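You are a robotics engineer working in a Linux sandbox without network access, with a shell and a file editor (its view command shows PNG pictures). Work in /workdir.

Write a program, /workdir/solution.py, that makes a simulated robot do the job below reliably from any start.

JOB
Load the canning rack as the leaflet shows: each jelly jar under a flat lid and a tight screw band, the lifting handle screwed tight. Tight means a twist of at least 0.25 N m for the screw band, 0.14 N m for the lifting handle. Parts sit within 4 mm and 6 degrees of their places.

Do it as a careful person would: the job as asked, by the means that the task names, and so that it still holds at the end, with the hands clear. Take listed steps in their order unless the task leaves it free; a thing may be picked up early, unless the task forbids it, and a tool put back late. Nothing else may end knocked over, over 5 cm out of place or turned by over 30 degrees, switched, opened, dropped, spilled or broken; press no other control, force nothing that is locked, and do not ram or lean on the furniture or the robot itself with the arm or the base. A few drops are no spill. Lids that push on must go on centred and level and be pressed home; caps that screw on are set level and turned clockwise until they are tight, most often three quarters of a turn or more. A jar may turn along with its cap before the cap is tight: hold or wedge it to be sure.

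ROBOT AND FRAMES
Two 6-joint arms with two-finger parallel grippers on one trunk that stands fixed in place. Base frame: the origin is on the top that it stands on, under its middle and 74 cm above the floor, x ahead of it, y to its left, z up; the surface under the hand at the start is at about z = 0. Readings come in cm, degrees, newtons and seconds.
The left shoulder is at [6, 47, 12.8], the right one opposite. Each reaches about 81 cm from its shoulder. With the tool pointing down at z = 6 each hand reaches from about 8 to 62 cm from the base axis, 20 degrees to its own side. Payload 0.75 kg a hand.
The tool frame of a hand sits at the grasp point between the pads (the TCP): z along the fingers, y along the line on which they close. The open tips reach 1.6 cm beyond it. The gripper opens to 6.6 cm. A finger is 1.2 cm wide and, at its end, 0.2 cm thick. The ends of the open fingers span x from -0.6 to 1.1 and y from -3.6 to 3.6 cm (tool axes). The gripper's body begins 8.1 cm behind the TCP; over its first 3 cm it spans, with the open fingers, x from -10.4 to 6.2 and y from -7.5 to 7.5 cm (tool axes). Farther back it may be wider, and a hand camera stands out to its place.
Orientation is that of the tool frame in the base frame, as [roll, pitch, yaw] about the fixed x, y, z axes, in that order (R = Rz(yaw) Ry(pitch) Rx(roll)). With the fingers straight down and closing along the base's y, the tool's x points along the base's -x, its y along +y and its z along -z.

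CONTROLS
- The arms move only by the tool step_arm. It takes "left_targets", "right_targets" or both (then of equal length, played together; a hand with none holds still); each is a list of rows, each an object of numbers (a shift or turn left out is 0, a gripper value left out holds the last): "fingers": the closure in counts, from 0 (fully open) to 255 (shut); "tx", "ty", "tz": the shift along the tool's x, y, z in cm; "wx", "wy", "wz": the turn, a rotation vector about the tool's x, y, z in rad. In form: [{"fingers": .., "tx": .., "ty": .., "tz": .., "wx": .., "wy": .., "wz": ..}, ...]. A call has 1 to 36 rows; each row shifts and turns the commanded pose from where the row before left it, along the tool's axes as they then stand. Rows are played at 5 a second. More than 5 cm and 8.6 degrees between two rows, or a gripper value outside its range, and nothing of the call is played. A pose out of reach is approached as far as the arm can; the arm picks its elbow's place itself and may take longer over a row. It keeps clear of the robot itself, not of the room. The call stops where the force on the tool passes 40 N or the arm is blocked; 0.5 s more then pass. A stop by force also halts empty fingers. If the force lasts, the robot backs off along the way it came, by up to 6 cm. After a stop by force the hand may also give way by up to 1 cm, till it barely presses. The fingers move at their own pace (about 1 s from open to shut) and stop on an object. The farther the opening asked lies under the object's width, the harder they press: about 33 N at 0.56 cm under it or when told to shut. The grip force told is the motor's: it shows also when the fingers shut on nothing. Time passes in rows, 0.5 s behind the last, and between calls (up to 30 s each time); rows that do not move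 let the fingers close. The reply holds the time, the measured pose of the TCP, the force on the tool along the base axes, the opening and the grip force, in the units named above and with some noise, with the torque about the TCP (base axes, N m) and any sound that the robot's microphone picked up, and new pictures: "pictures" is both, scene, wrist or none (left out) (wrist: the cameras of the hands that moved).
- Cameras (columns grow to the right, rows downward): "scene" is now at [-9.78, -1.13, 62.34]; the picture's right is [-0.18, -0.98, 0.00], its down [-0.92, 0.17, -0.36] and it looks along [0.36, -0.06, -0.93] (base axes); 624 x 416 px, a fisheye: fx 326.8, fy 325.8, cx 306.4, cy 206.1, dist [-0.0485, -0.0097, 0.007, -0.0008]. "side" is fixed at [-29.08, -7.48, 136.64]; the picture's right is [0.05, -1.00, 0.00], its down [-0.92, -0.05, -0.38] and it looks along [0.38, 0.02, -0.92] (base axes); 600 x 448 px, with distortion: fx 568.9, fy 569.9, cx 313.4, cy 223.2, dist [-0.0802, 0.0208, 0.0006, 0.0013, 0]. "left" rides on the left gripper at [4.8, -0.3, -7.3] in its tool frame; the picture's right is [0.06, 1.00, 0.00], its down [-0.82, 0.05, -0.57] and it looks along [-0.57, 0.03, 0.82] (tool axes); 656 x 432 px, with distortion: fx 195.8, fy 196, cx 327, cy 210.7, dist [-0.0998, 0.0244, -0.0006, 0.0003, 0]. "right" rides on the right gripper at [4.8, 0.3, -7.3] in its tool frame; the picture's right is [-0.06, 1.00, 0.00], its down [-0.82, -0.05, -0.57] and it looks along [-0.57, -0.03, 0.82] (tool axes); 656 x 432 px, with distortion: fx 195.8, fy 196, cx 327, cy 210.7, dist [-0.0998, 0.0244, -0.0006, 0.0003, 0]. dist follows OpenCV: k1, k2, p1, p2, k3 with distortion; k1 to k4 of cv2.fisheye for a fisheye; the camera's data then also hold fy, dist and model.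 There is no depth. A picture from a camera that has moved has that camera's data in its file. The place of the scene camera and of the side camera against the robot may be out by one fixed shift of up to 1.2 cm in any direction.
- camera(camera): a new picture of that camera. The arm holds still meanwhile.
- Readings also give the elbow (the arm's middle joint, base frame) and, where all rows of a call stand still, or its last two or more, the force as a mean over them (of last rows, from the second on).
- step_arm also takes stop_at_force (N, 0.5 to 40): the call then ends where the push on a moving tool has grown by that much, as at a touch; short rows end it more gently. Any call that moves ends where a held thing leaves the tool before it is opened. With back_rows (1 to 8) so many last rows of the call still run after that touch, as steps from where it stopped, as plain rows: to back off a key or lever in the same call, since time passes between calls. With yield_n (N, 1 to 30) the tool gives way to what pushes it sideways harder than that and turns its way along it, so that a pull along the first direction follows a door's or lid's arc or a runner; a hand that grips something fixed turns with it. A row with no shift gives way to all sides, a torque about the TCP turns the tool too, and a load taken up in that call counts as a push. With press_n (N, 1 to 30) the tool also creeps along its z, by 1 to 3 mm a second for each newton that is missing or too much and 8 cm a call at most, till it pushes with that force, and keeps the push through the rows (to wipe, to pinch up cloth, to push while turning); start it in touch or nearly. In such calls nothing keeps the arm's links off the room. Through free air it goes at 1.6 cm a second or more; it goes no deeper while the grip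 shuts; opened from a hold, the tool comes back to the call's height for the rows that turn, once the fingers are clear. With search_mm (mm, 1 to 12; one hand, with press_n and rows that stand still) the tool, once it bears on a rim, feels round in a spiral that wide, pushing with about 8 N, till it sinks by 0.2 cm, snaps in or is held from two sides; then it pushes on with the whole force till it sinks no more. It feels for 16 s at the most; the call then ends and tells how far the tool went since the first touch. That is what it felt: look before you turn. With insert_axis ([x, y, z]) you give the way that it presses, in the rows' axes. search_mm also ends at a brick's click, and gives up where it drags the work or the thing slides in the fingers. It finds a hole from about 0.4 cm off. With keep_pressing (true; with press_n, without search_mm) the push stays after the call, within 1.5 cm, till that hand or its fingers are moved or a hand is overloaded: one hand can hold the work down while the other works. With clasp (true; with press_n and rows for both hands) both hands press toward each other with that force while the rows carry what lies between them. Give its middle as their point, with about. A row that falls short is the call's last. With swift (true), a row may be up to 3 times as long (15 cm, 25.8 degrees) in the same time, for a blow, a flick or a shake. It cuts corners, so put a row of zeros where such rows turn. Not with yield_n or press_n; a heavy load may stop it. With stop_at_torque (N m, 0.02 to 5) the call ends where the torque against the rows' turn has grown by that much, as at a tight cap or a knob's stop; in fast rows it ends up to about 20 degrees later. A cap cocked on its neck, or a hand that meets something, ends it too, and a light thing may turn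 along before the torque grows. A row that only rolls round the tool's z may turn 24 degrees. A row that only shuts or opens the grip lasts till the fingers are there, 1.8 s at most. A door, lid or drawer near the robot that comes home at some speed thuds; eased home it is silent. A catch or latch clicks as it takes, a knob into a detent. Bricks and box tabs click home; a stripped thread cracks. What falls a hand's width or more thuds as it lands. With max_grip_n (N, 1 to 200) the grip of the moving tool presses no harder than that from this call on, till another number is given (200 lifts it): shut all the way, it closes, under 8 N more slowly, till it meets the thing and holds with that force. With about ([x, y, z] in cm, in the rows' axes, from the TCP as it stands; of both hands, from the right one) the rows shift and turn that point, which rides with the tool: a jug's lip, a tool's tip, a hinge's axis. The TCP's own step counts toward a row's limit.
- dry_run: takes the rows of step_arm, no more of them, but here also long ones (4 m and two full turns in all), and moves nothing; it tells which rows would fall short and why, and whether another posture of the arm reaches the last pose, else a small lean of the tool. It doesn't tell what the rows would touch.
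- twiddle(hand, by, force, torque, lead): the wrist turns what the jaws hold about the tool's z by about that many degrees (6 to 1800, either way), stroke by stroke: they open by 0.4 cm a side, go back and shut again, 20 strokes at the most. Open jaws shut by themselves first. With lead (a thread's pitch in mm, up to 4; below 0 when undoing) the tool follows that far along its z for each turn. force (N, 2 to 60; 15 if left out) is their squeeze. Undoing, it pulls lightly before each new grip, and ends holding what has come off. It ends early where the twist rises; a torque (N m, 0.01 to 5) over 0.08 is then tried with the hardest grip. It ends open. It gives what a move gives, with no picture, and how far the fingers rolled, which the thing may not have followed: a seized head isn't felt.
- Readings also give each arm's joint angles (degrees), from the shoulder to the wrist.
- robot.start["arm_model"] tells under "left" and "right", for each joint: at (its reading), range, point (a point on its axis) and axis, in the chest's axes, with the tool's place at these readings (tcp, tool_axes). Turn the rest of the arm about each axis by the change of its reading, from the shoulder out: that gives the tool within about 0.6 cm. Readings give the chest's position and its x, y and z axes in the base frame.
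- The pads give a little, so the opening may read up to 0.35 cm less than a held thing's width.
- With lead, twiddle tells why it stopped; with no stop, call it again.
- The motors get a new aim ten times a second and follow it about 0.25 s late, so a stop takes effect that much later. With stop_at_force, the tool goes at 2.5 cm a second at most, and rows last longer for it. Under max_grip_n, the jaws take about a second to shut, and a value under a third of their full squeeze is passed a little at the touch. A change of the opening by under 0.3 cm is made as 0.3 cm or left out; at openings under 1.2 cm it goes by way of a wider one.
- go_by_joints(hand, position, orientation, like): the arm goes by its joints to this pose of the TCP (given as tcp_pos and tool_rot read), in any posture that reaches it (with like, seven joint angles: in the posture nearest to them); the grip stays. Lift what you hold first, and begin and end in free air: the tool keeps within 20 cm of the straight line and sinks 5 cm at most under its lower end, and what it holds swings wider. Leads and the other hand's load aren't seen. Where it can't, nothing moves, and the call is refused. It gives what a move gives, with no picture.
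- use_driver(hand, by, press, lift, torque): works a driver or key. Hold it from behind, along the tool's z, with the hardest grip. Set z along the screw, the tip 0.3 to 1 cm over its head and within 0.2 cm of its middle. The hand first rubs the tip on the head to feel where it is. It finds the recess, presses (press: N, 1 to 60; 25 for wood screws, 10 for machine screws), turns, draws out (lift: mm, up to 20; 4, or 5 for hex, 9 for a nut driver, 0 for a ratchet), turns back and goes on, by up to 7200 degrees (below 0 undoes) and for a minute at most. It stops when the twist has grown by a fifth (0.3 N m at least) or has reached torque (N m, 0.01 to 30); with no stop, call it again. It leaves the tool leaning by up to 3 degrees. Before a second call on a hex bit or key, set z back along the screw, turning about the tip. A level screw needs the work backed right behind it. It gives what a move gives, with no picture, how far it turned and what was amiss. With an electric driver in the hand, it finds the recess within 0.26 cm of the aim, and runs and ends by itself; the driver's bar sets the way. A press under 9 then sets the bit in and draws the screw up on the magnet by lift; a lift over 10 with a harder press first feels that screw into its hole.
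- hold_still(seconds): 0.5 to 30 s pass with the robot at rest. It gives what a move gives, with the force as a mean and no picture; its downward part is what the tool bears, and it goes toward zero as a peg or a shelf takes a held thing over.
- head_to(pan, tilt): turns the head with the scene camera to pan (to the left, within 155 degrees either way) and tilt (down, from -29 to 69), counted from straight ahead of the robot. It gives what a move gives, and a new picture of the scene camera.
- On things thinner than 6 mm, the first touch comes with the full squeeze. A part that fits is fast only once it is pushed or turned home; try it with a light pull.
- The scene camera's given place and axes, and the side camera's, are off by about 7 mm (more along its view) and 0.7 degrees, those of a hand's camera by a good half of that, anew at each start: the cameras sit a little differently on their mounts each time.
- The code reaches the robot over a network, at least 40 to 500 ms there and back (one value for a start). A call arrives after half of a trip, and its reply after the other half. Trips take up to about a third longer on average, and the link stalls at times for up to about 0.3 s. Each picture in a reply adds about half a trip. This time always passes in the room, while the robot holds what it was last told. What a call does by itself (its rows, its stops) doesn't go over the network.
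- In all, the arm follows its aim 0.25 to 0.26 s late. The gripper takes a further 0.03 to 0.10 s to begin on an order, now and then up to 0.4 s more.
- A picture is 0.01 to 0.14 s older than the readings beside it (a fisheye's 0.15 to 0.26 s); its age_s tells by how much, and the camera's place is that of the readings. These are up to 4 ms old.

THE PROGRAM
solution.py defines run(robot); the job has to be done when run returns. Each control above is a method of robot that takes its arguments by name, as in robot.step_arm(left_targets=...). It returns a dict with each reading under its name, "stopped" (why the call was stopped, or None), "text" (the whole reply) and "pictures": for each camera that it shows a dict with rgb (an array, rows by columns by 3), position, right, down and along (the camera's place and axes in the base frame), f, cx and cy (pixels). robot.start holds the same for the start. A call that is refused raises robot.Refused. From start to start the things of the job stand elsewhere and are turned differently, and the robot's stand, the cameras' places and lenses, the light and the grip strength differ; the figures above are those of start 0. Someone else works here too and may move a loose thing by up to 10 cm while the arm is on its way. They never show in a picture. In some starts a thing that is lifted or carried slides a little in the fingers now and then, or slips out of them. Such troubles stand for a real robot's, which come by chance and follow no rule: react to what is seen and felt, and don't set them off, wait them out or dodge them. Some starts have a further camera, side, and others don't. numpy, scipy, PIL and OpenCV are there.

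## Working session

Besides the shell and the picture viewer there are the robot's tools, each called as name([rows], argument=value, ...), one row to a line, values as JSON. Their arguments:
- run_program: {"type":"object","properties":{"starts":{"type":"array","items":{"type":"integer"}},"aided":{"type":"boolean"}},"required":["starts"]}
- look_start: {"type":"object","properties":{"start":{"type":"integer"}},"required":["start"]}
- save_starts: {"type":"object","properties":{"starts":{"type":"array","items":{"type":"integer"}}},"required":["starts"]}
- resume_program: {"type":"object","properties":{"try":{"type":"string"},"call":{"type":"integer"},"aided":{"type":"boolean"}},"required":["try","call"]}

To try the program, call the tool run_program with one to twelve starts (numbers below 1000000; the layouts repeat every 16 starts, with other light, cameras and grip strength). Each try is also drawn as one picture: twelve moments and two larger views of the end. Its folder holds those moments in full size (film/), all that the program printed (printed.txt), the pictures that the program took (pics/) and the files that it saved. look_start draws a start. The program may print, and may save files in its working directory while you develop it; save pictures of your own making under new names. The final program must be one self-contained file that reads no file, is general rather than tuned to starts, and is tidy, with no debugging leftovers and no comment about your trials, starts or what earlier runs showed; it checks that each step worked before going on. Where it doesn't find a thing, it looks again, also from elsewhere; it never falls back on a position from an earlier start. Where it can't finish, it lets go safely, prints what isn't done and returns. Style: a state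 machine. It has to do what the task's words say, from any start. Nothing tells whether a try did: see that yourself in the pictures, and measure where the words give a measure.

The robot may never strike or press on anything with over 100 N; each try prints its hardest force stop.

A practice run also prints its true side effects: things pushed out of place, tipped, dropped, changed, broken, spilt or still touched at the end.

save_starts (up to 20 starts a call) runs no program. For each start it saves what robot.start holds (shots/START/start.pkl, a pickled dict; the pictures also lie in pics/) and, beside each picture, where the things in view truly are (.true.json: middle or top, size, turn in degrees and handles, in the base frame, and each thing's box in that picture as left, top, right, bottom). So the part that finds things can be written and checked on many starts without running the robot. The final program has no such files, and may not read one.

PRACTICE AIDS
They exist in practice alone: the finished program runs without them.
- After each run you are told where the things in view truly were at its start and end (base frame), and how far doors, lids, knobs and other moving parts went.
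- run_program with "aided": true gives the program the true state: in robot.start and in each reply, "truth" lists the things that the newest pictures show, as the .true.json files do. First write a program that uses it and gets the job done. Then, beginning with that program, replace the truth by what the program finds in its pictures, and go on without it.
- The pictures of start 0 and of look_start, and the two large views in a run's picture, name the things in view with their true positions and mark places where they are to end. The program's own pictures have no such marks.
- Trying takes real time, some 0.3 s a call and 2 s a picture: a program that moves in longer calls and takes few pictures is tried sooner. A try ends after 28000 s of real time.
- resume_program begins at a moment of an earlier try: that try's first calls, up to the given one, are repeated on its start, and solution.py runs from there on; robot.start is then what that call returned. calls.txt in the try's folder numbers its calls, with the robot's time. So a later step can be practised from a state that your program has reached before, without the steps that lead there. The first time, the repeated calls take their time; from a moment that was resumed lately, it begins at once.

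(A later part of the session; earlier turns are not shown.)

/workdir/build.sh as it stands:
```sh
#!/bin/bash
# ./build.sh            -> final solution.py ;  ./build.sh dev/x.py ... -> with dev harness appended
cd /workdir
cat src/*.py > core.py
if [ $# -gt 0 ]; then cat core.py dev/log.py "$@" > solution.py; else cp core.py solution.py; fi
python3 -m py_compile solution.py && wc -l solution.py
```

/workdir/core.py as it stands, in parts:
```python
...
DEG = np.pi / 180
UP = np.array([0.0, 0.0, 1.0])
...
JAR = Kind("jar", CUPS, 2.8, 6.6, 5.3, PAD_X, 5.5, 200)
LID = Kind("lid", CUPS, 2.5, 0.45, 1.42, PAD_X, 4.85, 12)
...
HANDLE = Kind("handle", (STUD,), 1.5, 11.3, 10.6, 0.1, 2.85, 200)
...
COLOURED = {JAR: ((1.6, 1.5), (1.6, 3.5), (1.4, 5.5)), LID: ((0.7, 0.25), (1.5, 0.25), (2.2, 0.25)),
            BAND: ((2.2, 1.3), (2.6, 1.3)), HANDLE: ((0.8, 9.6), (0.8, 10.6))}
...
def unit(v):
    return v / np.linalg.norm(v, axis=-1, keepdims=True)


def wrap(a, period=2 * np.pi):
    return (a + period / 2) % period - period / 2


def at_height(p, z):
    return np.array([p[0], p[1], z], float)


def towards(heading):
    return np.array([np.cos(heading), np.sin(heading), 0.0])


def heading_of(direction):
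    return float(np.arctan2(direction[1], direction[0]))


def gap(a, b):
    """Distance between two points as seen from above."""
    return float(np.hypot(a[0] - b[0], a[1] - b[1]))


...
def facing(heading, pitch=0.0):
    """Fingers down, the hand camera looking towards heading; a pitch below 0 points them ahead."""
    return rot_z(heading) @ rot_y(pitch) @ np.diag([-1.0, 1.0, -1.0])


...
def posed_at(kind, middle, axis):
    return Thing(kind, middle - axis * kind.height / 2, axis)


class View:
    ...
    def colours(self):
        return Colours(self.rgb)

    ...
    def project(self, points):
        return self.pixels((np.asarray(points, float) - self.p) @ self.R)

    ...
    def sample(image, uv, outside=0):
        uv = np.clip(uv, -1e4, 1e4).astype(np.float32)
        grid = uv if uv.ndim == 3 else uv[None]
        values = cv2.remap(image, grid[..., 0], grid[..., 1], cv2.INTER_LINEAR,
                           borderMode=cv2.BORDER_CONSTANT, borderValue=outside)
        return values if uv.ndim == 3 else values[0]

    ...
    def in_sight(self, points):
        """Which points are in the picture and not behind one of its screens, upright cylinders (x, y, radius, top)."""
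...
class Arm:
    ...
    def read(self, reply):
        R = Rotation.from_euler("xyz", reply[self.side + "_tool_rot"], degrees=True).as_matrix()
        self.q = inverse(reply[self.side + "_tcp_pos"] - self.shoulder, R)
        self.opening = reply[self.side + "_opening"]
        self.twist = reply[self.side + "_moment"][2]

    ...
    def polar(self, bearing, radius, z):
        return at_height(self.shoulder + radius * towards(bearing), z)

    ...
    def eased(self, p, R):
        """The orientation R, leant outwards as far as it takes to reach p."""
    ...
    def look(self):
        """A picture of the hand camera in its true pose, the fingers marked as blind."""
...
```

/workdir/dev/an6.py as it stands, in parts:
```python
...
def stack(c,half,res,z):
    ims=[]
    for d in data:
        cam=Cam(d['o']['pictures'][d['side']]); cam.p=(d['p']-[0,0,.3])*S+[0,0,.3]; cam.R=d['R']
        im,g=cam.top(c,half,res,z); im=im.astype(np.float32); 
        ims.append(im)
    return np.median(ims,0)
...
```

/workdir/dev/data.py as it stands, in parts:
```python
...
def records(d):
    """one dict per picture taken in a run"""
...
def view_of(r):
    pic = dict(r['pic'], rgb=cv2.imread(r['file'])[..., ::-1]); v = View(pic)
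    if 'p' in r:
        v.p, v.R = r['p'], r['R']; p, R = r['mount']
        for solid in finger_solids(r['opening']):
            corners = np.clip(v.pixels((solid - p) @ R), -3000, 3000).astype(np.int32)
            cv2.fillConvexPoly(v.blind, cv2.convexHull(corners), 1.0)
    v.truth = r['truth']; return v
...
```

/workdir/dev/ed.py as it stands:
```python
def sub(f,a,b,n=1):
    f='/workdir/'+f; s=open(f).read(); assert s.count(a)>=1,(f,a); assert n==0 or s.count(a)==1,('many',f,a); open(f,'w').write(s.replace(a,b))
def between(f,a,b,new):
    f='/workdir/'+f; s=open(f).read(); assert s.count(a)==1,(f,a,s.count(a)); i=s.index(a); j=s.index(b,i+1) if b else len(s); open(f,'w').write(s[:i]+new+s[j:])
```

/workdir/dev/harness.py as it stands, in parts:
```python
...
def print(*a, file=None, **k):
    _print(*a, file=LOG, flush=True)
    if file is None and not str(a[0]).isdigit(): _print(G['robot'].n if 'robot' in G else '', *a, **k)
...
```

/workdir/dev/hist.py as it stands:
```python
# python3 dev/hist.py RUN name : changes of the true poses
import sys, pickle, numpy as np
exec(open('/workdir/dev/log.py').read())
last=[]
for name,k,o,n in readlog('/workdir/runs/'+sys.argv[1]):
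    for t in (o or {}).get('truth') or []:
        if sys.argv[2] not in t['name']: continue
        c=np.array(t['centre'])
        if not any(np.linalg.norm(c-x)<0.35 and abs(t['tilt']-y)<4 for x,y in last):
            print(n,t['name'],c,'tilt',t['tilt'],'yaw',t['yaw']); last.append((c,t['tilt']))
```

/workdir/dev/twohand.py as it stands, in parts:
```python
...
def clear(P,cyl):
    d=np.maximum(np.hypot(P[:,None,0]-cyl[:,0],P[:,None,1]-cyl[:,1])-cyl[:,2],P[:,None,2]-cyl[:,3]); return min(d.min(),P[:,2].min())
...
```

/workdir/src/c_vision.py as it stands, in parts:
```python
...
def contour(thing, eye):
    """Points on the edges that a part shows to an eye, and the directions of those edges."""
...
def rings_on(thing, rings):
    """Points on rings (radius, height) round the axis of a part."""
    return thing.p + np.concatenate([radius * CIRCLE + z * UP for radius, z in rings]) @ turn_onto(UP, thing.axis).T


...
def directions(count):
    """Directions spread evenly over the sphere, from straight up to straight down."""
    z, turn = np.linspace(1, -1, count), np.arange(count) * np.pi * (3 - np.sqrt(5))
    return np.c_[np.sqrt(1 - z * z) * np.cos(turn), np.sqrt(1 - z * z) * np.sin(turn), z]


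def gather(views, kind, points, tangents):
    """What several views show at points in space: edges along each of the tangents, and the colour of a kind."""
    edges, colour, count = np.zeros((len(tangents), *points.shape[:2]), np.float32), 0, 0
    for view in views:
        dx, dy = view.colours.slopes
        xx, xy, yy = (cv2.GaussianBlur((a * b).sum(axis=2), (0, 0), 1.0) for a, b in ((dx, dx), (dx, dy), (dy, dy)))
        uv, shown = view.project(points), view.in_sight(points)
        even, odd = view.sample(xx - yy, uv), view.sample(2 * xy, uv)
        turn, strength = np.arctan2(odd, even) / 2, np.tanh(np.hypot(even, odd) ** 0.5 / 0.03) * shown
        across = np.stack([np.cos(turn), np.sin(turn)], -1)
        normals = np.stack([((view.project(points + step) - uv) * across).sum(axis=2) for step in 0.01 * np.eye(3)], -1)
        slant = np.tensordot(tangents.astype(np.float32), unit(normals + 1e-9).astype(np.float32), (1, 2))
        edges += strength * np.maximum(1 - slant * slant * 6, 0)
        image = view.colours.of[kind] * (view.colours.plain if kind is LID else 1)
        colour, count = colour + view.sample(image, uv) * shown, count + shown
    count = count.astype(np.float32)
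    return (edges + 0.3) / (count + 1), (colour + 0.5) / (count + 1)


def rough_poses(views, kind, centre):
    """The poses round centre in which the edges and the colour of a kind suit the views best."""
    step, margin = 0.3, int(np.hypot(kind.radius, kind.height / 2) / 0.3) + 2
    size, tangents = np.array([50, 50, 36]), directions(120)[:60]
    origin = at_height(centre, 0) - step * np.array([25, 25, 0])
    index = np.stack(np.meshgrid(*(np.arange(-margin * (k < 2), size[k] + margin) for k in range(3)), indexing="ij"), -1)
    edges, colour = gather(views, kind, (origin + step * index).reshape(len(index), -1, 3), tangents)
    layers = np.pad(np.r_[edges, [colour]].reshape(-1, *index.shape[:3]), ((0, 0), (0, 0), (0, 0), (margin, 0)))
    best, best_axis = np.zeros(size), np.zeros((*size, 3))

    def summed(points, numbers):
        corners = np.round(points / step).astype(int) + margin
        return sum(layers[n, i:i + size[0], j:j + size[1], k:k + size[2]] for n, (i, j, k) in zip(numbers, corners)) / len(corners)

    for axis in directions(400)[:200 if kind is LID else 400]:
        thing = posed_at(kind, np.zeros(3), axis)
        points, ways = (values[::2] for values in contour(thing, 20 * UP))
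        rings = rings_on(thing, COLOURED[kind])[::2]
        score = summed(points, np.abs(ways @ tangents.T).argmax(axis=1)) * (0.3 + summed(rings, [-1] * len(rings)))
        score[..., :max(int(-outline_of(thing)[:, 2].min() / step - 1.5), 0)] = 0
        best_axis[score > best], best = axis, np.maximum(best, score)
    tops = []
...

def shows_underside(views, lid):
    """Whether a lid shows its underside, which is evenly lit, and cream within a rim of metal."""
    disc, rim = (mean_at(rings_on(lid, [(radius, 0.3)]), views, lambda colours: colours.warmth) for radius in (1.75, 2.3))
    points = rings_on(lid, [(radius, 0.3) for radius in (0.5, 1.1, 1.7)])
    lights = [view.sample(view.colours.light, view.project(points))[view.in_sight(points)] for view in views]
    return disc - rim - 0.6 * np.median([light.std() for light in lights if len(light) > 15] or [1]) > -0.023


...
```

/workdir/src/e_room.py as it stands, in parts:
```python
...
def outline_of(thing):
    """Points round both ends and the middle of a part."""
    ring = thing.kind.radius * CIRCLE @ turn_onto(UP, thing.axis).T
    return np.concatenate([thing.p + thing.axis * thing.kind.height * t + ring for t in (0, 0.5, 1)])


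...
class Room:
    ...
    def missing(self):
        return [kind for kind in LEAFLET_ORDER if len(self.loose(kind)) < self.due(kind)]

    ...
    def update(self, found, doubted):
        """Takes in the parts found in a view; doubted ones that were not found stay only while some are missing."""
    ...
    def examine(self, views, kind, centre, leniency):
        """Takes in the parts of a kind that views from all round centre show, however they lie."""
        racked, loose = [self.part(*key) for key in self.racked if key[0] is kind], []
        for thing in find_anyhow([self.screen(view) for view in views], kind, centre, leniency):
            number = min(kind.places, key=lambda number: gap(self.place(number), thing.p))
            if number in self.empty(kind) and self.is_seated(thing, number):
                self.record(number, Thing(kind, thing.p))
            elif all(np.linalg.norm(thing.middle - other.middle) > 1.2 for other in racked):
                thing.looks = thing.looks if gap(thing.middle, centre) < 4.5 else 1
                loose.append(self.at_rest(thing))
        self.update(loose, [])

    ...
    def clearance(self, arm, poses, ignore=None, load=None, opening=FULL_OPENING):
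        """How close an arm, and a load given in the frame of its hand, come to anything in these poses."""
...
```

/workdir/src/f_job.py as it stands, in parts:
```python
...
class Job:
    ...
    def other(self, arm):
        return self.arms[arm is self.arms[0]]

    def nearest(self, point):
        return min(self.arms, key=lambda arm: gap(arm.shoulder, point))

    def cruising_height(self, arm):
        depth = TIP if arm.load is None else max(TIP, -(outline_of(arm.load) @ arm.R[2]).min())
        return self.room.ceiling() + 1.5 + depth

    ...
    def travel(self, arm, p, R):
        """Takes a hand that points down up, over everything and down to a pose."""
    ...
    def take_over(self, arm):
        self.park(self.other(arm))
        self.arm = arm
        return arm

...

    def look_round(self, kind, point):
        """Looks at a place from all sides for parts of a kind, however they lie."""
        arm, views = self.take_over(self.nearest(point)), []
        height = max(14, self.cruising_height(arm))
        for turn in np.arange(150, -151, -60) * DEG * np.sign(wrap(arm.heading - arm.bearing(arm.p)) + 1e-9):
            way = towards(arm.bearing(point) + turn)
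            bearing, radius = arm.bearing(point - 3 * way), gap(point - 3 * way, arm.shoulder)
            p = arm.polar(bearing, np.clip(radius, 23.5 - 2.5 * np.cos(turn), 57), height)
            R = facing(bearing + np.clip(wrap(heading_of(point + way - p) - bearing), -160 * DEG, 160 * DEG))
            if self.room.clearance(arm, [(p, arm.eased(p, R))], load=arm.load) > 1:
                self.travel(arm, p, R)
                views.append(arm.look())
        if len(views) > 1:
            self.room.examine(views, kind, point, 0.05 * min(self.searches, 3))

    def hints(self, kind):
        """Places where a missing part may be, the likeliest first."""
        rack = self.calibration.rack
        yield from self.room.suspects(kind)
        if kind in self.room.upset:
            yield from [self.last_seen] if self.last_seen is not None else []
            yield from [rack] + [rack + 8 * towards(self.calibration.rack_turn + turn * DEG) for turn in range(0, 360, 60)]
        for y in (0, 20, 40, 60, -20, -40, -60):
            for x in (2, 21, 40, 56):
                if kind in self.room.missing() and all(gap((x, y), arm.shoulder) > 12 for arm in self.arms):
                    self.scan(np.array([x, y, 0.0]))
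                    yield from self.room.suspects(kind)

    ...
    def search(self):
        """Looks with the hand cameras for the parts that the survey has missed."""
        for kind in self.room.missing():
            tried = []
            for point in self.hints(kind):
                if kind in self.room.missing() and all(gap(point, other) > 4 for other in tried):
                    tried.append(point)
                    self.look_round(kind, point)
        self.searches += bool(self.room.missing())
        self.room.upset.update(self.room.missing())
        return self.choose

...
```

```bash
cd /workdir; grep -v "^    [0-9]* \(settle\|rack\|held\)" runs/024_start202/verbose.txt | cut -c1-200 | head -120; ls runs/024_start202/pics | grep scene.png | head
```

```text
0 t=0 survey None None None
    3    survey jar [13.5  1.5  0. ] 0.78 err [0.9 0.  0. ] tilt 0.0/0.0 BIG
    3    survey jar [29.   31.25  0.  ] 0.67 err [1.   0.25 0.  ] tilt 0.0/0.0 BIG
    3    survey jar [29.   46.75  0.  ] 0.57 err [1.1  0.55 0.  ] tilt 0.0/0.0 BIG
    3    survey jar [25. 60.  0.] 0.35 err [1.  0.7 0. ] tilt 0.0/0.0 BIG
    3    survey lid [ 36.75 -22.5    1.5 ] 0.90 err [ 0.95 -0.5   0.03] tilt 0.0/0.0 BIG
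    3    survey lid [ 34.5  -14.75   1.5 ] 0.90 err [ 1.1  -0.35  0.03] tilt 0.0/0.0 BIG
    3    survey lid [32.25 -7.    1.5 ] 0.86 err [ 1.15 -0.3   0.03] tilt 0.0/0.0 BIG
    3    survey lid [ 39.25 -30.     1.5 ] 0.83 err [ 1.15 -0.3   0.03] tilt 0.0/0.0 BIG
    3    survey band [21.75 -9.    0.  ] 0.88 err [0.95 0.   0.05] tilt 0.0/0.0 BIG
    3    survey band [ 23.25 -31.25   0.  ] 0.85 err [ 0.95 -0.25  0.05] tilt 0.0/0.0 BIG
    3    survey band [ 14.75 -23.     0.  ] 0.82 err [ 0.75 -0.1   0.05] tilt 0.0/0.0 BIG
    3    survey band [  5.25 -23.75   0.  ] 0.81 err [ 0.55 -0.15  0.05] tilt 0.0/0.0 BIG
    3    survey handle [20.39  9.85  1.5 ] 0.85 err [ 0.85 -0.04  0.  ] tilt 90.0/90.0 BIG
3 t=7 calibrate None None None
20 t=43 survey right None None
    22    survey jar [12.    1.75  0.  ] 0.78 err [-0.6   0.25  0.  ] tilt 0.0/0.0 BIG
    22    survey jar [27.5 31.5  0. ] 0.68 err [-0.5  0.5  0. ] tilt 0.0/0.0 BIG
    22    survey jar [27.25 47.    0.  ] 0.57 err [-0.65  0.8   0.  ] tilt 0.0/0.0 BIG
    22    survey jar [23.5  60.25  0.  ] 0.35 err [-0.5   0.95  0.  ] tilt 0.0/0.0 BIG
    22    survey lid [ 33.   -14.25   1.5 ] 0.91 err [-0.4   0.15  0.03] tilt 0.0/0.0 BIG
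    22    survey lid [ 35.25 -22.     1.5 ] 0.91 err [-0.55  0.    0.03] tilt 0.0/0.0 BIG
    22    survey lid [30.5 -6.5  1.5] 0.86 err [-0.6   0.2   0.03] tilt 0.0/0.0 BIG
    22    survey lid [ 37.75 -29.75   1.5 ] 0.83 err [-0.35 -0.05  0.03] tilt 0.0/0.0
    22    survey band [20.   -8.75  0.  ] 0.88 err [-0.8   0.25  0.05] tilt 0.0/0.0 BIG
    22    survey band [ 21.5 -31.    0. ] 0.87 err [-0.8   0.    0.05] tilt 0.0/0.0 BIG
    22    survey band [ 13.25 -22.75   0.  ] 0.84 err [-0.75  0.15  0.05] tilt 0.0/0.0 BIG
    22    survey band [  3.75 -23.5    0.  ] 0.83 err [-0.95  0.1   0.05] tilt 0.0/0.0 BIG
    22    survey handle [18.9   9.75  1.5 ] 0.54 err [-0.65  0.05  0.  ] tilt 90.0/90.0 BIG
22 t=48 fetch left jar 0
    24 spot [12.    1.75  0.  ] -> jar [12.45  1.65  0.  ] 1.00 err [-0.15  0.15  0.  ] tilt 0.0/0.0
    26 spot [12.45  1.65  0.  ] -> jar [12.44  1.65  0.  ] 1.00 err [-0.16  0.15  0.  ] tilt 0.0/0.0
    33 creep left 0.05 [12.69  1.55  5.3 ] miss [ 0.08 -0.03  0.05] F [-0.4 -2.9  5. ] calls 6
    35 grip left 5.5 33.3 moved [-0.02  0.01 -0.01] M [ 0.01 -0.06  0.  ]
36 t=68 put_in_rack left jar 0
    50 creep left 0.07 [36.38 16.38  5.85] miss [-0.05  0.06  0.07] F [ 1.3 -1.   8. ] calls 7
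53 t=91 inspect left jar 0
    55 measure jar [36.26 16.06  0.7 ] -> jar [36.25 16.01  0.7 ] 1.00 err [-0.35  0.41  0.  ] tilt 0.0/0.0 BIG
55 t=93 fetch left jar 1
    57 spot [27.5 31.5  0. ] -> jar [27.55 31.37  0.  ] 1.00 err [-0.45  0.37  0.  ] tilt 0.0/0.0 BIG
    59 spot [27.55 31.37  0.  ] -> jar [27.58 31.36  0.  ] 1.00 err [-0.42  0.36  0.  ] tilt 0.0/0.0 BIG
    68 creep left -0.03 [27.8  31.21  5.3 ] miss [-0.03 -0.09 -0.03] F [ 1.  -1.8  5.9] calls 7
    70 grip left 5.42 32.7 moved [-0.01  0.01  0.  ] M [ 0.03 -0.11 -0.03]
71 t=114 put_in_rack left jar 1
      ! 73 stopped in row 24 (left hand): the held thing left the tool; the commanded pose is now the measured one {}
put_in_rack: the left hand was stopped: stopped in row 24 (left hand): the held thing left the tool; the commanded pose is now the measured one
73 t=122 recover left jar 1
79 t=132 survey left jar 1
    80    survey jar [27.25 47.    0.  ] 0.58 err [-0.65  0.8   0.  ] tilt 0.0/0.0 BIG
    80    survey jar [23.25 60.25  0.  ] 0.36 err [-0.75  0.95  0.  ] tilt 0.0/0.0 BIG
    80    survey lid [ 32.75 -14.25   1.5 ] 0.92 err [-0.65  0.15  0.03] tilt 0.0/0.0 BIG
    80    survey lid [ 35.25 -22.     1.5 ] 0.91 err [-0.55  0.    0.03] tilt 0.0/0.0 BIG
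    80    survey lid [30.5 -6.5  1.5] 0.86 err [-0.6   0.2   0.03] tilt 0.0/0.0 BIG
    80    survey lid [ 37.75 -29.5    1.5 ] 0.84 err [-0.35  0.2   0.03] tilt 0.0/0.0 BIG
    80    survey band [20.  -8.5  0. ] 0.87 err [-0.8   0.5   0.05] tilt 0.0/0.0 BIG
    80    survey band [ 21.5  -30.75   0.  ] 0.85 err [-0.8   0.25  0.05] tilt 0.0/0.0 BIG
    80    survey band [ 13.25 -22.75   0.  ] 0.84 err [-0.75  0.15  0.05] tilt 0.0/0.0 BIG
    80    survey band [  3.75 -23.5    0.  ] 0.82 err [-0.95  0.1   0.05] tilt 0.0/0.0 BIG
    80    survey handle [18.65 10.    1.5 ] 0.60 err [-0.9  0.3  0. ] tilt 90.0/90.0 BIG
80 t=134 search left jar 1
    92 anyhow jar [49.25 49.    3.3 ] 6 ['jar [47.57 50.92  2.61] 0.86 err [-0.58  0.46 -0.18] tilt 91.5/92.0 BIG axis [ 0.44 -0.9  -0.03]']
92 t=157 fetch_anyhow left jar 1
    92 any grip jar [47.57 50.92  2.8 ] 0.86 err [-0.58  0.46  0.1 ] tilt 90.0/92.0 BIG [ 0.44 -0.9   0.  ] ('left', array([49.63, 47.2 ,  3.58]), 'along', array([-0.45,  0.44, -0.78]), 'across', arra
    98 shifted [47.57 50.92  2.8 ] -> jar [47.74 50.78  2.8 ] 0.86 err [-0.41  0.32  0.1 ] tilt 90.0/92.0 BIG
    107 creep left -0.02 [49.8  47.05  3.58] miss [-0.02 -0.03 -0.03] F [22.7 -4.2 -3.6] calls 9
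    109 grip left 5.5 32.8 moved [ 0.   -0.01  0.01] M [ 0.05 -0.02 -0.02]
110 t=195 lay_down left jar 1
    110 laying [-3.02  0.    3.12] [ 0.81 -0.   -0.59] (0, array([ 0.81,  0.  , -0.59]), np.float64(4.272933356444744)) (array([14., 26.,  0.]), np.float64(-129.14554196042164))
    122 creep left 0.63 [13.52 25.41  3.77] miss [ 0.05 -0.1   0.64] F [3.9 6.2 1. ] calls 7
127 t=230 examine left jar 3
    139 anyhow jar [14.  26.   3.3] 6 ['jar [14.41 26.07 -0.06] 1.00 err [-0.37  0.1  -0.06] tilt 0.6/0.0 axis [0.01 0.01 1.  ]']
139 t=255 fetch left jar 1
    141 spot [14.43 26.1   0.  ] -> jar [14.41 26.18  0.  ] 1.00 err [-0.39  0.18  0.  ] tilt 0.0/0.0 BIG
    143 spot [14.41 26.18  0.  ] -> jar [14.43 26.15  0.  ] 1.00 err [-0.37  0.15  0.  ] tilt 0.0/0.0 BIG
    151 creep left -0.13 [14.53 25.9   5.3 ] miss [-0.    0.02 -0.13] F [ 0.5 -1.   7.1] calls 6
    153 grip left 5.44 32.4 moved [ 0.02  0.01 -0.  ] M [-0.04 -0.18  0.01]
154 t=281 put_in_rack left jar 1
    168 creep left 0.11 [27.25 16.24  5.76] miss [-0.01 -0.08  0.11] F [ 1.7 -3.8 13.5] calls 8
171 t=307 inspect left jar 1
    174 measure jar [27.07 16.03  0.7 ] -> jar [27.14 15.96  0.7 ] 1.00 err [-0.36  0.26  0.  ] tilt 0.0/0.0 BIG
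174 t=311 examine left jar 2
    186 anyhow jar [27.25 47.    3.3 ] 6 ['jar [27.27 46.51 -0.13] 1.00 err [-0.58  0.33 -0.13] tilt 0.9/0.0 BIG axis [0.01 0.01 1.  ]']
186 t=332 fetch left jar 2
    188 spot [27.32 46.53  0.  ] -> jar [27.31 46.56  0.  ] 1.00 err [-0.59  0.36  0.  ] tilt 0.0/0.0 BIG
    190 spot [27.31 46.56  0.  ] -> jar [27.3  46.53  0.  ] 1.00 err [-0.6   0.33  0.  ] tilt 0.0/0.0 BIG
    197 creep left 0.04 [27.57 46.52  5.3 ] miss [-0.03 -0.15  0.04] F [1.2 1.1 7.9] calls 7
    199 grip left 5.5 32.7 moved [-0.01  0.01  0.  ] M [0.16 0.43 0.03]
200 t=357 put_in_rack left jar 2
    220 creep left 0.17 [26.92  7.02  5.92] miss [-0.01 -0.04  0.18] F [ 4.5 -7.3  7.1] calls 9
223 t=389 inspect left jar 2
    225 measure jar [27.07  6.79  0.7 ] -> jar [26.88  6.78  0.7 ] 1.00 err [-0.32  0.28  0.  ] tilt 0.0/0.0 BIG
225 t=392 examine left jar 3
228 t=403 survey left jar 3
    231    survey lid [ 32.75 -14.25   1.5 ] 0.91 err [-0.65  0.15  0.03] tilt 0.0/0.0 BIG
    231    survey lid [ 35.25 -22.     1.5 ] 0.90 err [-0.55  0.    0.03] tilt 0.0/0.0 BIG
    231    survey lid [30.5 -6.5  1.5] 0.87 err [-0.6   0.2   0.03] tilt 0.0/0.0 BIG
    231    survey lid [ 37.5  -29.75   1.5 ] 0.84 err [-0.6  -0.05  0.03] tilt 0.0/0.0 BIG
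    231    survey band [20.   -8.75  0.  ] 0.88 err [-0.8   0.25  0.05] tilt 0.0/0.0 BIG
    231    survey band [ 21.5 -31.    0. ] 0.86 err [-0.8   0.    0.05] tilt 0.0/0.0 BIG
    231    survey band [ 13.25 -22.75   0.  ] 0.84 err [-0.75  0.15  0.05] tilt 0.0/0.0 BIG
    231    survey band [  3.75 -23.5    0.  ] 0.84 err [-0.95  0.1   0.05] tilt 0.0/0.0 BIG
    231    survey handle [18.89 10.35  1.5 ] 0.75 err [-0.65  0.46  0.  ] tilt 90.0/90.0 BIG
231 t=410 search left jar 3
    246 anyhow jar [26.83 24.57 13.3 ] 6 ['jar [27.52 16.34  8.26] 0.82 err [-0.68  1.1   1.06] tilt 166.2/0.0 BIG axis [-0.21  0.11 -0.97]']
246 t=442 examine left jar 3
    258 anyhow jar [26.82 16.7   5.06] 6 []
258 t=467 survey left jar 3
    261    survey lid [ 32.75 -14.25   1.5 ] 0.91 err [-0.65  0.15  0.03] tilt 0.0/0.0 BIG
    261    survey lid [ 35.25 -22.     1.5 ] 0.90 err [-0.55  0.    0.03] tilt 0.0/0.0 BIG
    261    survey lid [30.5 -6.5  1.5] 0.87 err [-0.6   0.2   0.03] tilt 0.0/0.0 BIG
    261    survey lid [ 37.5  -29.75   1.5 ] 0.84 err [-0.6  -0.05  0.03] tilt 0.0/0.0 BIG
    261    survey band [20.   -8.75  0.  ] 0.88 err [-0.8   0.25  0.05] tilt 0.0/0.0 BIG
    261    survey band [ 21.5 -31.    0. ] 0.86 err [-0.8   0.    0.05] tilt 0.0/0.0 BIG
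    261    survey band [ 13.25 -22.75   0.  ] 0.84 err [-0.75  0.15  0.05] tilt 0.0/0.0 BIG
    261    survey band [  3.75 -23.5    0.  ] 0.84 err [-0.95  0.1   0.05] tilt 0.0/0.0 BIG
    261    survey handle [18.89 10.35  1.5 ] 0.75 err [-0.65  0.46  0.  ] tilt 90.0/90.0 BIG
261 t=481 search left jar 3
    276 anyhow jar [26.83 24.57 13.3 ] 6 []
    289 anyhow jar [31.66 11.4   0.  ] 6 []
    301 anyhow jar [39.66 11.42  0.  ] 6 []
000_scene.png
004_scene.png
029_scene.png
101_scene.png
1059_scene.png
1184_scene.png
1308_scene.png
1388_scene.png
1514_scene.png
1639_scene.png
```

```bash
cd /workdir; cat > /tmp/e4.py <<'E'
exec(open('/workdir/dev/ed.py').read())
between('src/c_vision.py', "def gather(", "def shows_underside(", '''def gather(views, kind, points, tangents):
    """What several views show at points in space: a layer of edges along each tangent, and one of a kind's colour."""
    layers, count = np.full((len(tangents) + 1, *points.shape[:2]), 0.3, np.float32), 1
    layers[-1] = 0.5
    for view in views:
        dx, dy = view.colours.slopes
        xx, xy, yy = (cv2.GaussianBlur((a * b).sum(axis=2), (0, 0), 1.0) for a, b in ((dx, dx), (dx, dy), (dy, dy)))
        uv, shown = view.project(points), view.in_sight(points)
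        even, odd = view.sample(xx - yy, uv), view.sample(2 * xy, uv)
        turn, strength = np.arctan2(odd, even) / 2, np.tanh(np.hypot(even, odd) ** 0.5 / 0.03) * shown
        across = np.stack([np.cos(turn), np.sin(turn)], -1)
        normals = np.stack([((view.project(points + step) - uv) * across).sum(axis=2) for step in 0.01 * np.eye(3)], -1)
        normals = unit(normals + 1e-9).astype(np.float32)
        for layer, tangent in zip(layers, tangents.astype(np.float32)):
            layer += strength * np.maximum(1 - 6 * (normals @ tangent) ** 2, 0)
        layers[-1] += view.sample(view.colours.of[kind] * (view.colours.plain if kind is LID else 1), uv) * shown
        count = count + shown
    layers /= count.astype(np.float32)
    return layers


def rough_poses(views, kind, centre):
    """The poses round centre in which the edges and the colour of a kind suit the views best."""
    step, size, tangents = 0.3, np.array([50, 50, 36]), directions(120)[:60]
    margin, origin = int(np.hypot(kind.radius, kind.height / 2) / step) + 2, at_height(centre, 0) - step * size * [0.5, 0.5, 0]
    first = np.array([margin, margin, 4])
    grid = origin + step * (np.moveaxis(np.indices(first + size + margin), 0, -1) - first)
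    layers = gather(views, kind, grid.reshape(len(grid), -1, 3), tangents).reshape(-1, *grid.shape[:3])
    best, best_axis = np.zeros(size), np.zeros((*size, 3))

    def summed(points, numbers, low):
        corners = np.round(points / step).astype(int) + first
        total = sum(layers[n, i:i + size[0], j:j + size[1], k + low:k + size[2]] for n, (i, j, k) in zip(numbers, corners))
        return np.pad(total / len(corners), ((0, 0), (0, 0), (low, 0)))

    for axis in directions(400)[:200 if kind is LID else 400]:
        thing = posed_at(kind, np.zeros(3), axis)
        points, ways = (values[::2] for values in contour(thing, 20 * UP))
        rings, low = rings_on(thing, COLOURED[kind])[::2], max(int(-outline_of(thing)[:, 2].min() / step - 1.5), 0)
        score = summed(points, np.abs(ways @ tangents.T).argmax(axis=1), low) * (0.3 + summed(rings, [-1] * len(rings), low))
        best_axis[score > best], best = axis, np.maximum(best, score)
    tops = []
    for top in sorted(np.argwhere(best == ndimage.maximum_filter(best, 5)), key=lambda top: -best[tuple(top)])[:40]:
        if sum(np.linalg.norm(top - other) * step < 3 for other in tops) < 2:
            tops.append(top)
    return [posed_at(kind, origin + step * top, best_axis[tuple(top)]) for top in tops[:8]]


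''')
between('src/f_job.py', "    def look_round(", "    def hints(", '''    def look_round(self, kind, point):
        """Looks at a place from all sides for parts of a kind, however they lie."""
        arm, views = self.take_over(self.nearest(point)), []
        height, inward = max(14, self.cruising_height(arm)), towards(heading_of([28, 0, 0] - point))
        for turn in np.arange(150, -151, -60) * DEG * np.sign(wrap(arm.heading - arm.bearing(arm.p)) + 1e-9):
            way = towards(arm.bearing(point) + turn)
            for stand in (point - 3 * way + shift * inward for shift in (0, 3, 6, 10)):
                bearing, radius = arm.bearing(stand), gap(stand, arm.shoulder)
                p = arm.polar(bearing, np.clip(radius, 23.5 - 2.5 * np.cos(turn), 57), height)
                R = facing(bearing + np.clip(wrap(heading_of(point + way - p) - bearing), -160 * DEG, 160 * DEG))
                if self.room.clearance(arm, [(p, arm.eased(p, R))], load=arm.load) > 1:
                    self.travel(arm, p, R)
                    views.append(arm.look())
                    break
        if len(views) > 1:
            self.room.examine(views, kind, point, 0.05 * min(self.searches, 3))

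''')
sub('src/f_job.py', '''        self.searches += bool(self.room.missing())
        self.room.upset.update(self.room.missing())
''', '''        if self.room.missing():
            self.searches += 1
            self.room.upset.update(self.room.missing())
            self.room.phantoms.clear()
''')
sub('src/e_room.py', "np.linalg.norm(thing.middle - other.middle) > 1.2 for other in racked", "np.linalg.norm(thing.middle - other.middle) > (4 if kind is JAR else 1.2) for other in racked")
E
python3 /tmp/e4.py; ./build.sh
cat > /tmp/t1.py <<'E'
import sys, time, resource, types
exec(open('/workdir/dev/data.py').read())
old={}; exec(''.join(open('/workdir/old/v6/'+f).read() for f in sorted(os.listdir('/workdir/old/v6'))), old)
for run,kind,n0,n1,c in (('024_start201',HANDLE,820,832,[43.5,41.6,1.5]),('024_start202',JAR,80,92,[49.25,49,3.3]),('023_start114',LID,755,767,[34.25,-33.5,1])):
    R=[r for r in records('/workdir/runs/'+run) if n0<r['n']+(485 if run[:3]=='023' and 0 else 0)<=n1 and r['cam']!='scene'] if run[:3]!='023' else []
    if not R: continue
    vs=[view_of(r) for r in R]; t=time.time()
    a=rough_poses(vs,kind,np.array(c)); print(run,len(vs),'new %.1fs'%(time.time()-t), resource.getrusage(0).ru_maxrss>>10,'MB',[(x.middle,x.axis) for x in a[:3]])
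    if len(sys.argv)>1:
        t=time.time(); b=old['rough_poses'](vs,kind,np.array(c)); print(run,'old %.1fs'%(time.time()-t), resource.getrusage(0).ru_maxrss>>10,'MB',[(x.middle,x.axis) for x in b[:3]])
E
python3 /tmp/t1.py; python3 /tmp/t1.py old
```

```text
2222 solution.py
703
Counter({('spot_again', 'fetch', None): 259, ('calibrate', 'calibrate', None): 64, ('view_place', 'put_in_rack', None): 59, ('view_place', 'tighten_band', None): 33, ('view_place', 'put_in_rack', 'jar'): 31, ('set_down', 'put_in_rack', 'jar'): 31, ('view_place', 'put_in_rack', 'lid'): 28, ('set_down', 'put_in_rack', 'lid'): 28, ('view_place', 'put_in_rack', 'band'): 28, ('set_down', 'put_in_rack', 'band'): 28, ('view_place', 'screw_band', None): 28, ('scene', None, None): 27, ('spot_again', 'stand_handle', None): 18, ('set_down', 'relay', 'lid'): 14, ('set_down', 'relay', 'band'): 11, ('set_down', 'relay', 'jar'): 7, ('view_place', 'put_in_rack', 'handle'): 4, ('set_down', 'put_in_rack', 'handle'): 4, ('view_place', 'screw_handle', None): 1})
[{'name': 'canning rack', 'centre': [34.2, -10.3, 1.7], 'size': [20.2, 20.2, 3.4], 'yaw': 90.0, 'tilt': 0, 'foot_top_z': [0.0, 3.4]}, {'name': 'homemade jelly jar', 'centre': [25.3, 15.4, 3.3], 'size': [5.6, 5.6, 6.6], 'yaw': 119.0, 'tilt': 0, 'foot_top_z': [0.0, 6.6]}, {'name': 'flat lid', 'centre': [29.6, -25.5, 1.7], 'size': [5.0, 5.0, 0.5], 'yaw': -88.0, 'tilt': 0, 'foot_top_z': [1.5, 1.9]}]
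['canning rack', 'homemade jelly jar', 'flat lid', 'homemade jelly jar', 'flat lid', 'homemade jelly jar', 'flat lid', 'homemade jelly jar', 'flat lid', 'screw band', 'screw band', 'screw band', 'screw band', 'lifting handle', 'lid board', 'leaflet']
024_start201 6 new 3.5s 578 MB [(array([43.8, 41.6,  1.5]), array([-0.69, -0.73,  0.01])), (array([43.5, 39.8,  4.5]), array([-0.65, -0.34, -0.67])), (array([40.2, 36.8,  5.7]), array([ 0.1 ,  0.31, -0.94]))]
024_start202 6 new 2.5s 579 MB [(array([48.95, 48.1 ,  2.7 ]), array([ 0.49, -0.87, -0.05])), (array([50.15, 44.5 ,  9.6 ]), array([ 0.22, -0.59,  0.78])), (array([49.85, 45.4 , 10.5 ]), array([ 0.22, -0.59,  0.78]))]
703
Counter({('spot_again', 'fetch', None): 259, ('calibrate', 'calibrate', None): 64, ('view_place', 'put_in_rack', None): 59, ('view_place', 'tighten_band', None): 33, ('view_place', 'put_in_rack', 'jar'): 31, ('set_down', 'put_in_rack', 'jar'): 31, ('view_place', 'put_in_rack', 'lid'): 28, ('set_down', 'put_in_rack', 'lid'): 28, ('view_place', 'put_in_rack', 'band'): 28, ('set_down', 'put_in_rack', 'band'): 28, ('view_place', 'screw_band', None): 28, ('scene', None, None): 27, ('spot_again', 'stand_handle', None): 18, ('set_down', 'relay', 'lid'): 14, ('set_down', 'relay', 'band'): 11, ('set_down', 'relay', 'jar'): 7, ('view_place', 'put_in_rack', 'handle'): 4, ('set_down', 'put_in_rack', 'handle'): 4, ('view_place', 'screw_handle', None): 1})
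[{'name': 'canning rack', 'centre': [34.2, -10.3, 1.7], 'size': [20.2, 20.2, 3.4], 'yaw': 90.0, 'tilt': 0, 'foot_top_z': [0.0, 3.4]}, {'name': 'homemade jelly jar', 'centre': [25.3, 15.4, 3.3], 'size': [5.6, 5.6, 6.6], 'yaw': 119.0, 'tilt': 0, 'foot_top_z': [0.0, 6.6]}, {'name': 'flat lid', 'centre': [29.6, -25.5, 1.7], 'size': [5.0, 5.0, 0.5], 'yaw': -88.0, 'tilt': 0, 'foot_top_z': [1.5, 1.9]}]
['canning rack', 'homemade jelly jar', 'flat lid', 'homemade jelly jar', 'flat lid', 'homemade jelly jar', 'flat lid', 'homemade jelly jar', 'flat lid', 'screw band', 'screw band', 'screw band', 'screw band', 'lifting handle', 'lid board', 'leaflet']
024_start201 6 new 3.2s 579 MB [(array([43.8, 41.6,  1.5]), array([-0.69, -0.73,  0.01])), (array([43.5, 39.8,  4.5]), array([-0.65, -0.34, -0.67])), (array([40.2, 36.8,  5.7]), array([ 0.1 ,  0.31, -0.94]))]
024_start201 old 3.8s 916 MB [(array([43.8, 41.6,  1.5]), array([-0.69, -0.73,  0.01])), (array([43.5, 39.8,  4.5]), array([-0.65, -0.34, -0.67])), (array([40.2, 36.8,  5.7]), array([ 0.1 ,  0.31, -0.94]))]
024_start202 6 new 2.7s 916 MB [(array([48.95, 48.1 ,  2.7 ]), array([ 0.49, -0.87, -0.05])), (array([50.15, 44.5 ,  9.6 ]), array([ 0.22, -0.59,  0.78])), (array([49.85, 45.4 , 10.5 ]), array([ 0.22, -0.59,  0.78]))]
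024_start202 old 2.4s 916 MB [(array([48.35, 48.4 ,  2.4 ]), array([ 0.91,  0.41, -0.04])), (array([48.35, 47.8 ,  7.2 ]), array([ 0.1 ,  0.31, -0.94])), (array([51.65, 48.1 ,  6.3 ]), array([-0.65, -0.18, -0.74]))]
```

```bash
cd /workdir; awk '($1>=36 && $1<=260) || !($1+0)' runs/024_start200/verbose.txt | grep -v "survey \|rack True" | cut -c1-250 | head -120; python3 dev/hist.py 024_start200 jar | head -60
```

```text
36 t=63 put_in_rack left jar 0
put_in_rack: the jar has left the fingers
39 t=69 recover left jar 0
46 t=81 search left jar 0
    58 anyhow jar [39.   19.75  3.3 ] 6 ['jar [37.4  17.57  2.69] 0.89 err [ 0.11 -0.39 -0.06] tilt 90.9/92.0 BIG axis [ 0.64  0.77 -0.02]']
58 t=104 fetch_anyhow left jar 0
    58 any grip jar [37.4  17.57  2.8 ] 0.89 err [ 0.11 -0.39  0.1 ] tilt 90.0/92.0 BIG [0.64 0.77 0.  ] ('left', array([39.73, 20.38,  3.57]), 'along', array([ 0.07,  0.08, -0.99]), 'across', array([ 0.77, -0.64,  0.  ]), 5.5)
    63 shifted [37.4  17.57  2.8 ] -> jar [37.26 17.48  2.8 ] 0.79 err [-0.03 -0.48  0.1 ] tilt 90.0/92.0 BIG
    63 settle left [39.3  19.93  7.93] from [ 0.07 -0.05  0.  ] to [ 0.07 -0.05  0.  ] tilt 0.2 calls 0
    72 creep left -0.01 [39.59 20.28  3.57] miss [-0.04 -0.02 -0.01] F [ 2.8 -1.7  5.1] calls 9
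    74 grip left 5.42 32.8 moved [-0.07 -0.03  0.02] M [0.28 0.19 0.02]
75 t=130 lay_down left jar 0
    75 laying [-3.64  0.    0.39] [ 0.99 -0.    0.1 ] (90, array([ 0.1 ,  0.  , -0.99]), np.float64(3.5650754091485153)) (array([22., 28.,  0.]), np.float64(-49.899092453787766))
    79 settle left [21.82 28.21  4.77] from [ 0.05 -0.02 -0.01] to [ 0.05 -0.02 -0.01] tilt 0.4 calls 0
    87 creep left 0.47 [21.82 28.21  3.07] miss [ 0.01 -0.07  0.48] F [0.4 0.7 0.9] calls 8
92 t=155 examine left jar 0
    104 anyhow jar [22.  28.   3.3] 6 ['jar [24.08 25.52  2.7 ] 0.87 err [ 0.22 -0.29 -0.11] tilt 92.0/92.0 axis [-0.66  0.75 -0.04]']
104 t=178 fetch_anyhow left jar 0
    104 any grip jar [24.08 25.51  2.8 ] 0.87 err [ 0.22 -0.29  0.1 ] tilt 90.0/92.0 [-0.66  0.75  0.  ] ('left', array([21.64, 28.33,  3.6 ]), 'along', array([-0.,  0., -1.]), 'across', array([0.75, 0.66, 0.  ]), 5.5)
    110 shifted [24.08 25.51  2.8 ] -> jar [24.06 25.45  2.8 ] 0.86 err [ 0.2  -0.36  0.1 ] tilt 90.0/92.0 BIG
    111 settle left [21.62 28.27  8.25] from [0.03 0.16 0.  ] to [ 0.08  0.02 -0.08] tilt 0.5 calls 1
    119 creep left -0.01 [21.62 28.27  3.6 ] miss [-0.02 -0.01 -0.01] F [-0.3 -2.5  6.2] calls 8
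    121 grip left 5.42 32.4 moved [ 0.02  0.03 -0.  ] M [-0.1   0.15  0.05]
122 t=208 lay_down left jar 0
    122 laying [-3.81  0.    0.74] [ 1.   -0.    0.01] (90, array([ 0.01,  0.  , -1.  ]), np.float64(3.563529546646889)) (array([22., 28.,  0.]), np.float64(-49.899092453787766))
    126 settle left [21.68 28.38  4.76] from [0.02 0.05 0.06] to [0.02 0.05 0.06] tilt 0.3 calls 0
    134 creep left 0.50 [21.68 28.38  3.06] miss [0.   0.   0.51] F [-1.9  2.2  4.4] calls 8
139 t=229 examine left jar 0
    151 anyhow jar [22.  28.   3.3] 6 ['jar [24.14 25.54  2.72] 0.88 err [ 0.17 -0.28 -0.12] tilt 92.5/92.0 axis [-0.66  0.75 -0.04]']
151 t=252 fetch_anyhow left jar 0
    151 any grip jar [24.14 25.53  2.8 ] 0.88 err [ 0.17 -0.28  0.1 ] tilt 90.0/92.0 [-0.66  0.75  0.  ] ('left', array([21.69, 28.34,  3.6 ]), 'along', array([-0.,  0., -1.]), 'across', array([0.75, 0.66, 0.  ]), 5.5)
    157 shifted [24.14 25.53  2.8 ] -> jar [24.15 25.47  2.8 ] 0.87 err [ 0.18 -0.35  0.1 ] tilt 90.0/92.0
    157 settle left [21.69 28.28  8.24] from [-0.01  0.09  0.  ] to [-0.01  0.09  0.  ] tilt 0.1 calls 0
    166 creep left -0.06 [21.69 28.28  3.6 ] miss [-0.1  -0.   -0.06] F [-0.8 -0.6  5. ] calls 9
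    168 grip left 5.42 33.1 moved [-0.01 -0.    0.  ] M [0.14 0.13 0.03]
169 t=283 lay_down left jar 0
    169 laying [-3.84  0.    0.72] [1. 0. 0.] (90, array([ 0.,  0., -1.]), np.float64(3.5342022288938932)) (array([22., 28.,  0.]), np.float64(-49.899092453787766))
    173 settle left [21.65 28.41  4.73] from [-0.03  0.02 -0.04] to [-0.03  0.02 -0.04] tilt 0.4 calls 0
      ! 180 stopped in row 2 (left hand): the force on the tool passed its limit at 40 N (the readings are from after the stop); the commanded pose is now the measured one {}
lay_down: the left hand was stopped: stopped in row 2 (left hand): the force on the tool passed its limit at 40 N (the readings are from after the stop); the commanded pose is now the measured one
180 t=296 recover left jar 0
185 t=303 lay_down left jar 0
    185 laying [-3.84  0.    0.72] [1. 0. 0.] (90, array([ 0.,  0., -1.]), np.float64(3.5342022288938932)) (array([22., 28.,  0.]), np.float64(-109.89909245378776))
    189 settle left [22.18 28.51  4.73] from [-0.11 -0.16 -0.04] to [-0.01  0.04 -0.07] tilt 0.5 calls 1
      ! 197 stopped in row 2 (left hand): the force on the tool passed its limit at 46 N (the readings are from after the stop); the commanded pose is now the measured one {}
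lay_down: the left hand was stopped: stopped in row 2 (left hand): the force on the tool passed its limit at 46 N (the readings are from after the stop); the commanded pose is now the measured one
197 t=318 recover left jar 0
202 t=326 lay_down left jar 0
    202 laying [-3.84  0.    0.72] [1. 0. 0.] (90, array([ 0.,  0., -1.]), np.float64(3.5342022288938932)) (array([22., 28.,  0.]), np.float64(10.100907546212227))
    205 settle left [21.47 27.91  4.73] from [-0.02  0.02 -0.01] to [-0.02  0.02 -0.01] tilt 0.3 calls 0
    213 creep left 0.50 [21.47 27.91  3.03] miss [ 0.01 -0.02  0.5 ] F [ 0.5 -1.   8.7] calls 8
218 t=347 examine left jar 0
    230 anyhow jar [22.  28.   3.3] 6 ['jar [25.24 28.47  2.8 ] 0.89 err [ 0.2  -0.33 -0.08] tilt 93.1/92.0 axis [-0.98 -0.18 -0.05]']
230 t=371 fetch_anyhow left jar 0
    230 any grip jar [25.25 28.47  2.8 ] 0.89 err [ 0.2  -0.33  0.1 ] tilt 90.0/92.0 [-0.98 -0.18  0.  ] ('left', array([20.55, 27.61,  3.13]), 'along', array([ 0.73,  0.13, -0.67]), 'across', array([ 0.18, -0.98,  0.  ]), 5.5)
    236 shifted [25.25 28.47  2.8 ] -> jar [24.85 28.44  2.8 ] 0.86 err [-0.2  -0.36  0.1 ] tilt 90.0/92.0 BIG
    238 settle left [17.   27.    6.02] from [0.24 0.03 0.27] to [-0.03 -0.02 -0.03] tilt 0.3 calls 2
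    246 creep left 0.03 [20.15 27.58  3.13] miss [-0.01  0.08  0.05] F [-2.1 -0.4  5.6] calls 8
    248 grip left 5.42 32.4 moved [ 0.01 -0.01  0.01] M [-0.18  0.07 -0.19]
249 t=405 lay_down left jar 0
    249 laying [2.89 0.   3.74] [-0.67 -0.   -0.74] (0, array([-0.67,  0.  , -0.74]), np.float64(4.717737047361298)) (array([22., 28.,  0.]), np.float64(-214.89909245378777))
    254 settle left [22.3  27.79  5.92] from [ 0.11  0.08 -0.09] to [-0.05  0.1  -0.05] tilt 0.4 calls 1
      ! 340 stopped in row 1 (left hand): the held thing left the tool; the commanded pose is now the measured one {}
put_in_rack: the left hand was stopped: stopped in row 1 (left hand): the held thing left the tool; the commanded pose is now the measured one
The rack is loaded.
END calls 1396 time 2197.9 troubles 4
0 homemade jelly jar [40.  37.1  3.3] tilt 0 yaw 69.0
0 homemade jelly jar [29.9 39.   3.3] tilt 0 yaw 82.0
0 homemade jelly jar [30.2 28.2  3.3] tilt 0 yaw -153.0
0 homemade jelly jar [20.  52.3  3.3] tilt 0 yaw -74.0
36 homemade jelly jar [30.2 28.2  5.2] tilt 1 yaw -153.0
37 homemade jelly jar [30.1 28.2 12.1] tilt 1 yaw -153.0
38 homemade jelly jar [34.9 18.7 12.2] tilt 1 yaw -47.0
43 homemade jelly jar [39.4 20.5  2.7] tilt 92 yaw -41.0
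75 homemade jelly jar [39.2 20.6  4.4] tilt 92 yaw -40.0
76 homemade jelly jar [39.2 20.6 16.1] tilt 92 yaw -39.0
77 homemade jelly jar [21.8 28.3 11.9] tilt 93 yaw 39.0
78 homemade jelly jar [21.8 28.3  5.8] tilt 92 yaw 40.0
79 homemade jelly jar [21.8 28.2  3.9] tilt 92 yaw 40.0
81 homemade jelly jar [21.7 28.3  3.3] tilt 92 yaw 40.0
83 homemade jelly jar [21.7 28.2  2.8] tilt 92 yaw 40.0
122 homemade jelly jar [21.6 28.2  4.7] tilt 92 yaw 41.0
123 homemade jelly jar [21.5 28.1 16.1] tilt 92 yaw 41.0
183 homemade jelly jar [21.8 28.4 11.2] tilt 91 yaw 40.0
184 homemade jelly jar [34.3 47.4 20.2] tilt 90 yaw 90.0
186 homemade jelly jar [22.  28.3 11.6] tilt 92 yaw -20.0
187 homemade jelly jar [21.7 28.2  5.5] tilt 88 yaw -18.0
189 homemade jelly jar [21.7 28.3  3.7] tilt 88 yaw -17.0
191 homemade jelly jar [21.8 28.3  3.1] tilt 88 yaw -17.0
250 homemade jelly jar [21.6 28.5 16.5] tilt 91 yaw 100.0
251 homemade jelly jar [21.8 28.4 11.9] tilt 2 yaw 92.0
252 homemade jelly jar [21.6 28.3  6.1] tilt 2 yaw 92.0
253 homemade jelly jar [21.6 28.5  4.2] tilt 2 yaw 92.0
256 homemade jelly jar [21.6 28.4  3.7] tilt 2 yaw 92.0
261 homemade jelly jar [21.5 28.4  3.3] tilt 1 yaw 92.0
293 homemade jelly jar [21.4 28.6  5.1] tilt 1 yaw 92.0
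294 homemade jelly jar [21.4 28.6 12. ] tilt 1 yaw 92.0
295 homemade jelly jar [34.7 18.6 13.1] tilt 1 yaw 167.0
297 homemade jelly jar [33.3 14.4  7.5] tilt 0 yaw 122.0
299 homemade jelly jar [33.4 14.5  6.5] tilt 0 yaw 122.0
300 homemade jelly jar [33.4 14.5  6.1] tilt 0 yaw 122.0
301 homemade jelly jar [33.4 14.6  5.6] tilt 0 yaw 122.0
302 homemade jelly jar [33.3 14.6  5. ] tilt 1 yaw 123.0
304 homemade jelly jar [33.4 14.5  4.4] tilt 0 yaw 122.0
306 homemade jelly jar [33.4 14.5  4. ] tilt 0 yaw 123.0
338 homemade jelly jar [29.7 39.1  5.1] tilt 1 yaw 82.0
339 homemade jelly jar [29.9 39.5  3.7] tilt 6 yaw 82.0
340 homemade jelly jar [30.  48.8  2.8] tilt 88 yaw -2.0
375 homemade jelly jar [30.1 48.7  4.8] tilt 88 yaw -2.0
376 homemade jelly jar [29.9 48.8 15.8] tilt 88 yaw -2.0
377 homemade jelly jar [23.8 33.3 11.9] tilt 3 yaw 122.0
378 homemade jelly jar [23.6 32.8 11.9] tilt 1 yaw 123.0
379 homemade jelly jar [23.8 32.5  6.1] tilt 1 yaw 123.0
380 homemade jelly jar [23.7 32.4  4.2] tilt 1 yaw 123.0
381 homemade jelly jar [23.7 32.6  3.8] tilt 2 yaw 123.0
382 homemade jelly jar [23.5 32.5  3.5] tilt 2 yaw 123.0
420 homemade jelly jar [23.4 32.7  5.1] tilt 1 yaw 124.0
422 homemade jelly jar [23.4 19.6 12.9] tilt 0 yaw -105.0
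423 homemade jelly jar [23.2 18.8 13. ] tilt 1 yaw -98.0
425 homemade jelly jar [24.1 14.6  7.6] tilt 0 yaw -153.0
427 homemade jelly jar [24.2 14.6  6.6] tilt 0 yaw -153.0
428 homemade jelly jar [24.3 14.7  6.2] tilt 1 yaw -153.0
429 homemade jelly jar [24.3 14.5  5.9] tilt 1 yaw -153.0
430 homemade jelly jar [24.2 14.7  5.5] tilt 0 yaw -153.0
431 homemade jelly jar [24.1 14.6  4.9] tilt 0 yaw -153.0
432 homemade jelly jar [24.3 14.6  4.6] tilt 0 yaw -153.0
```

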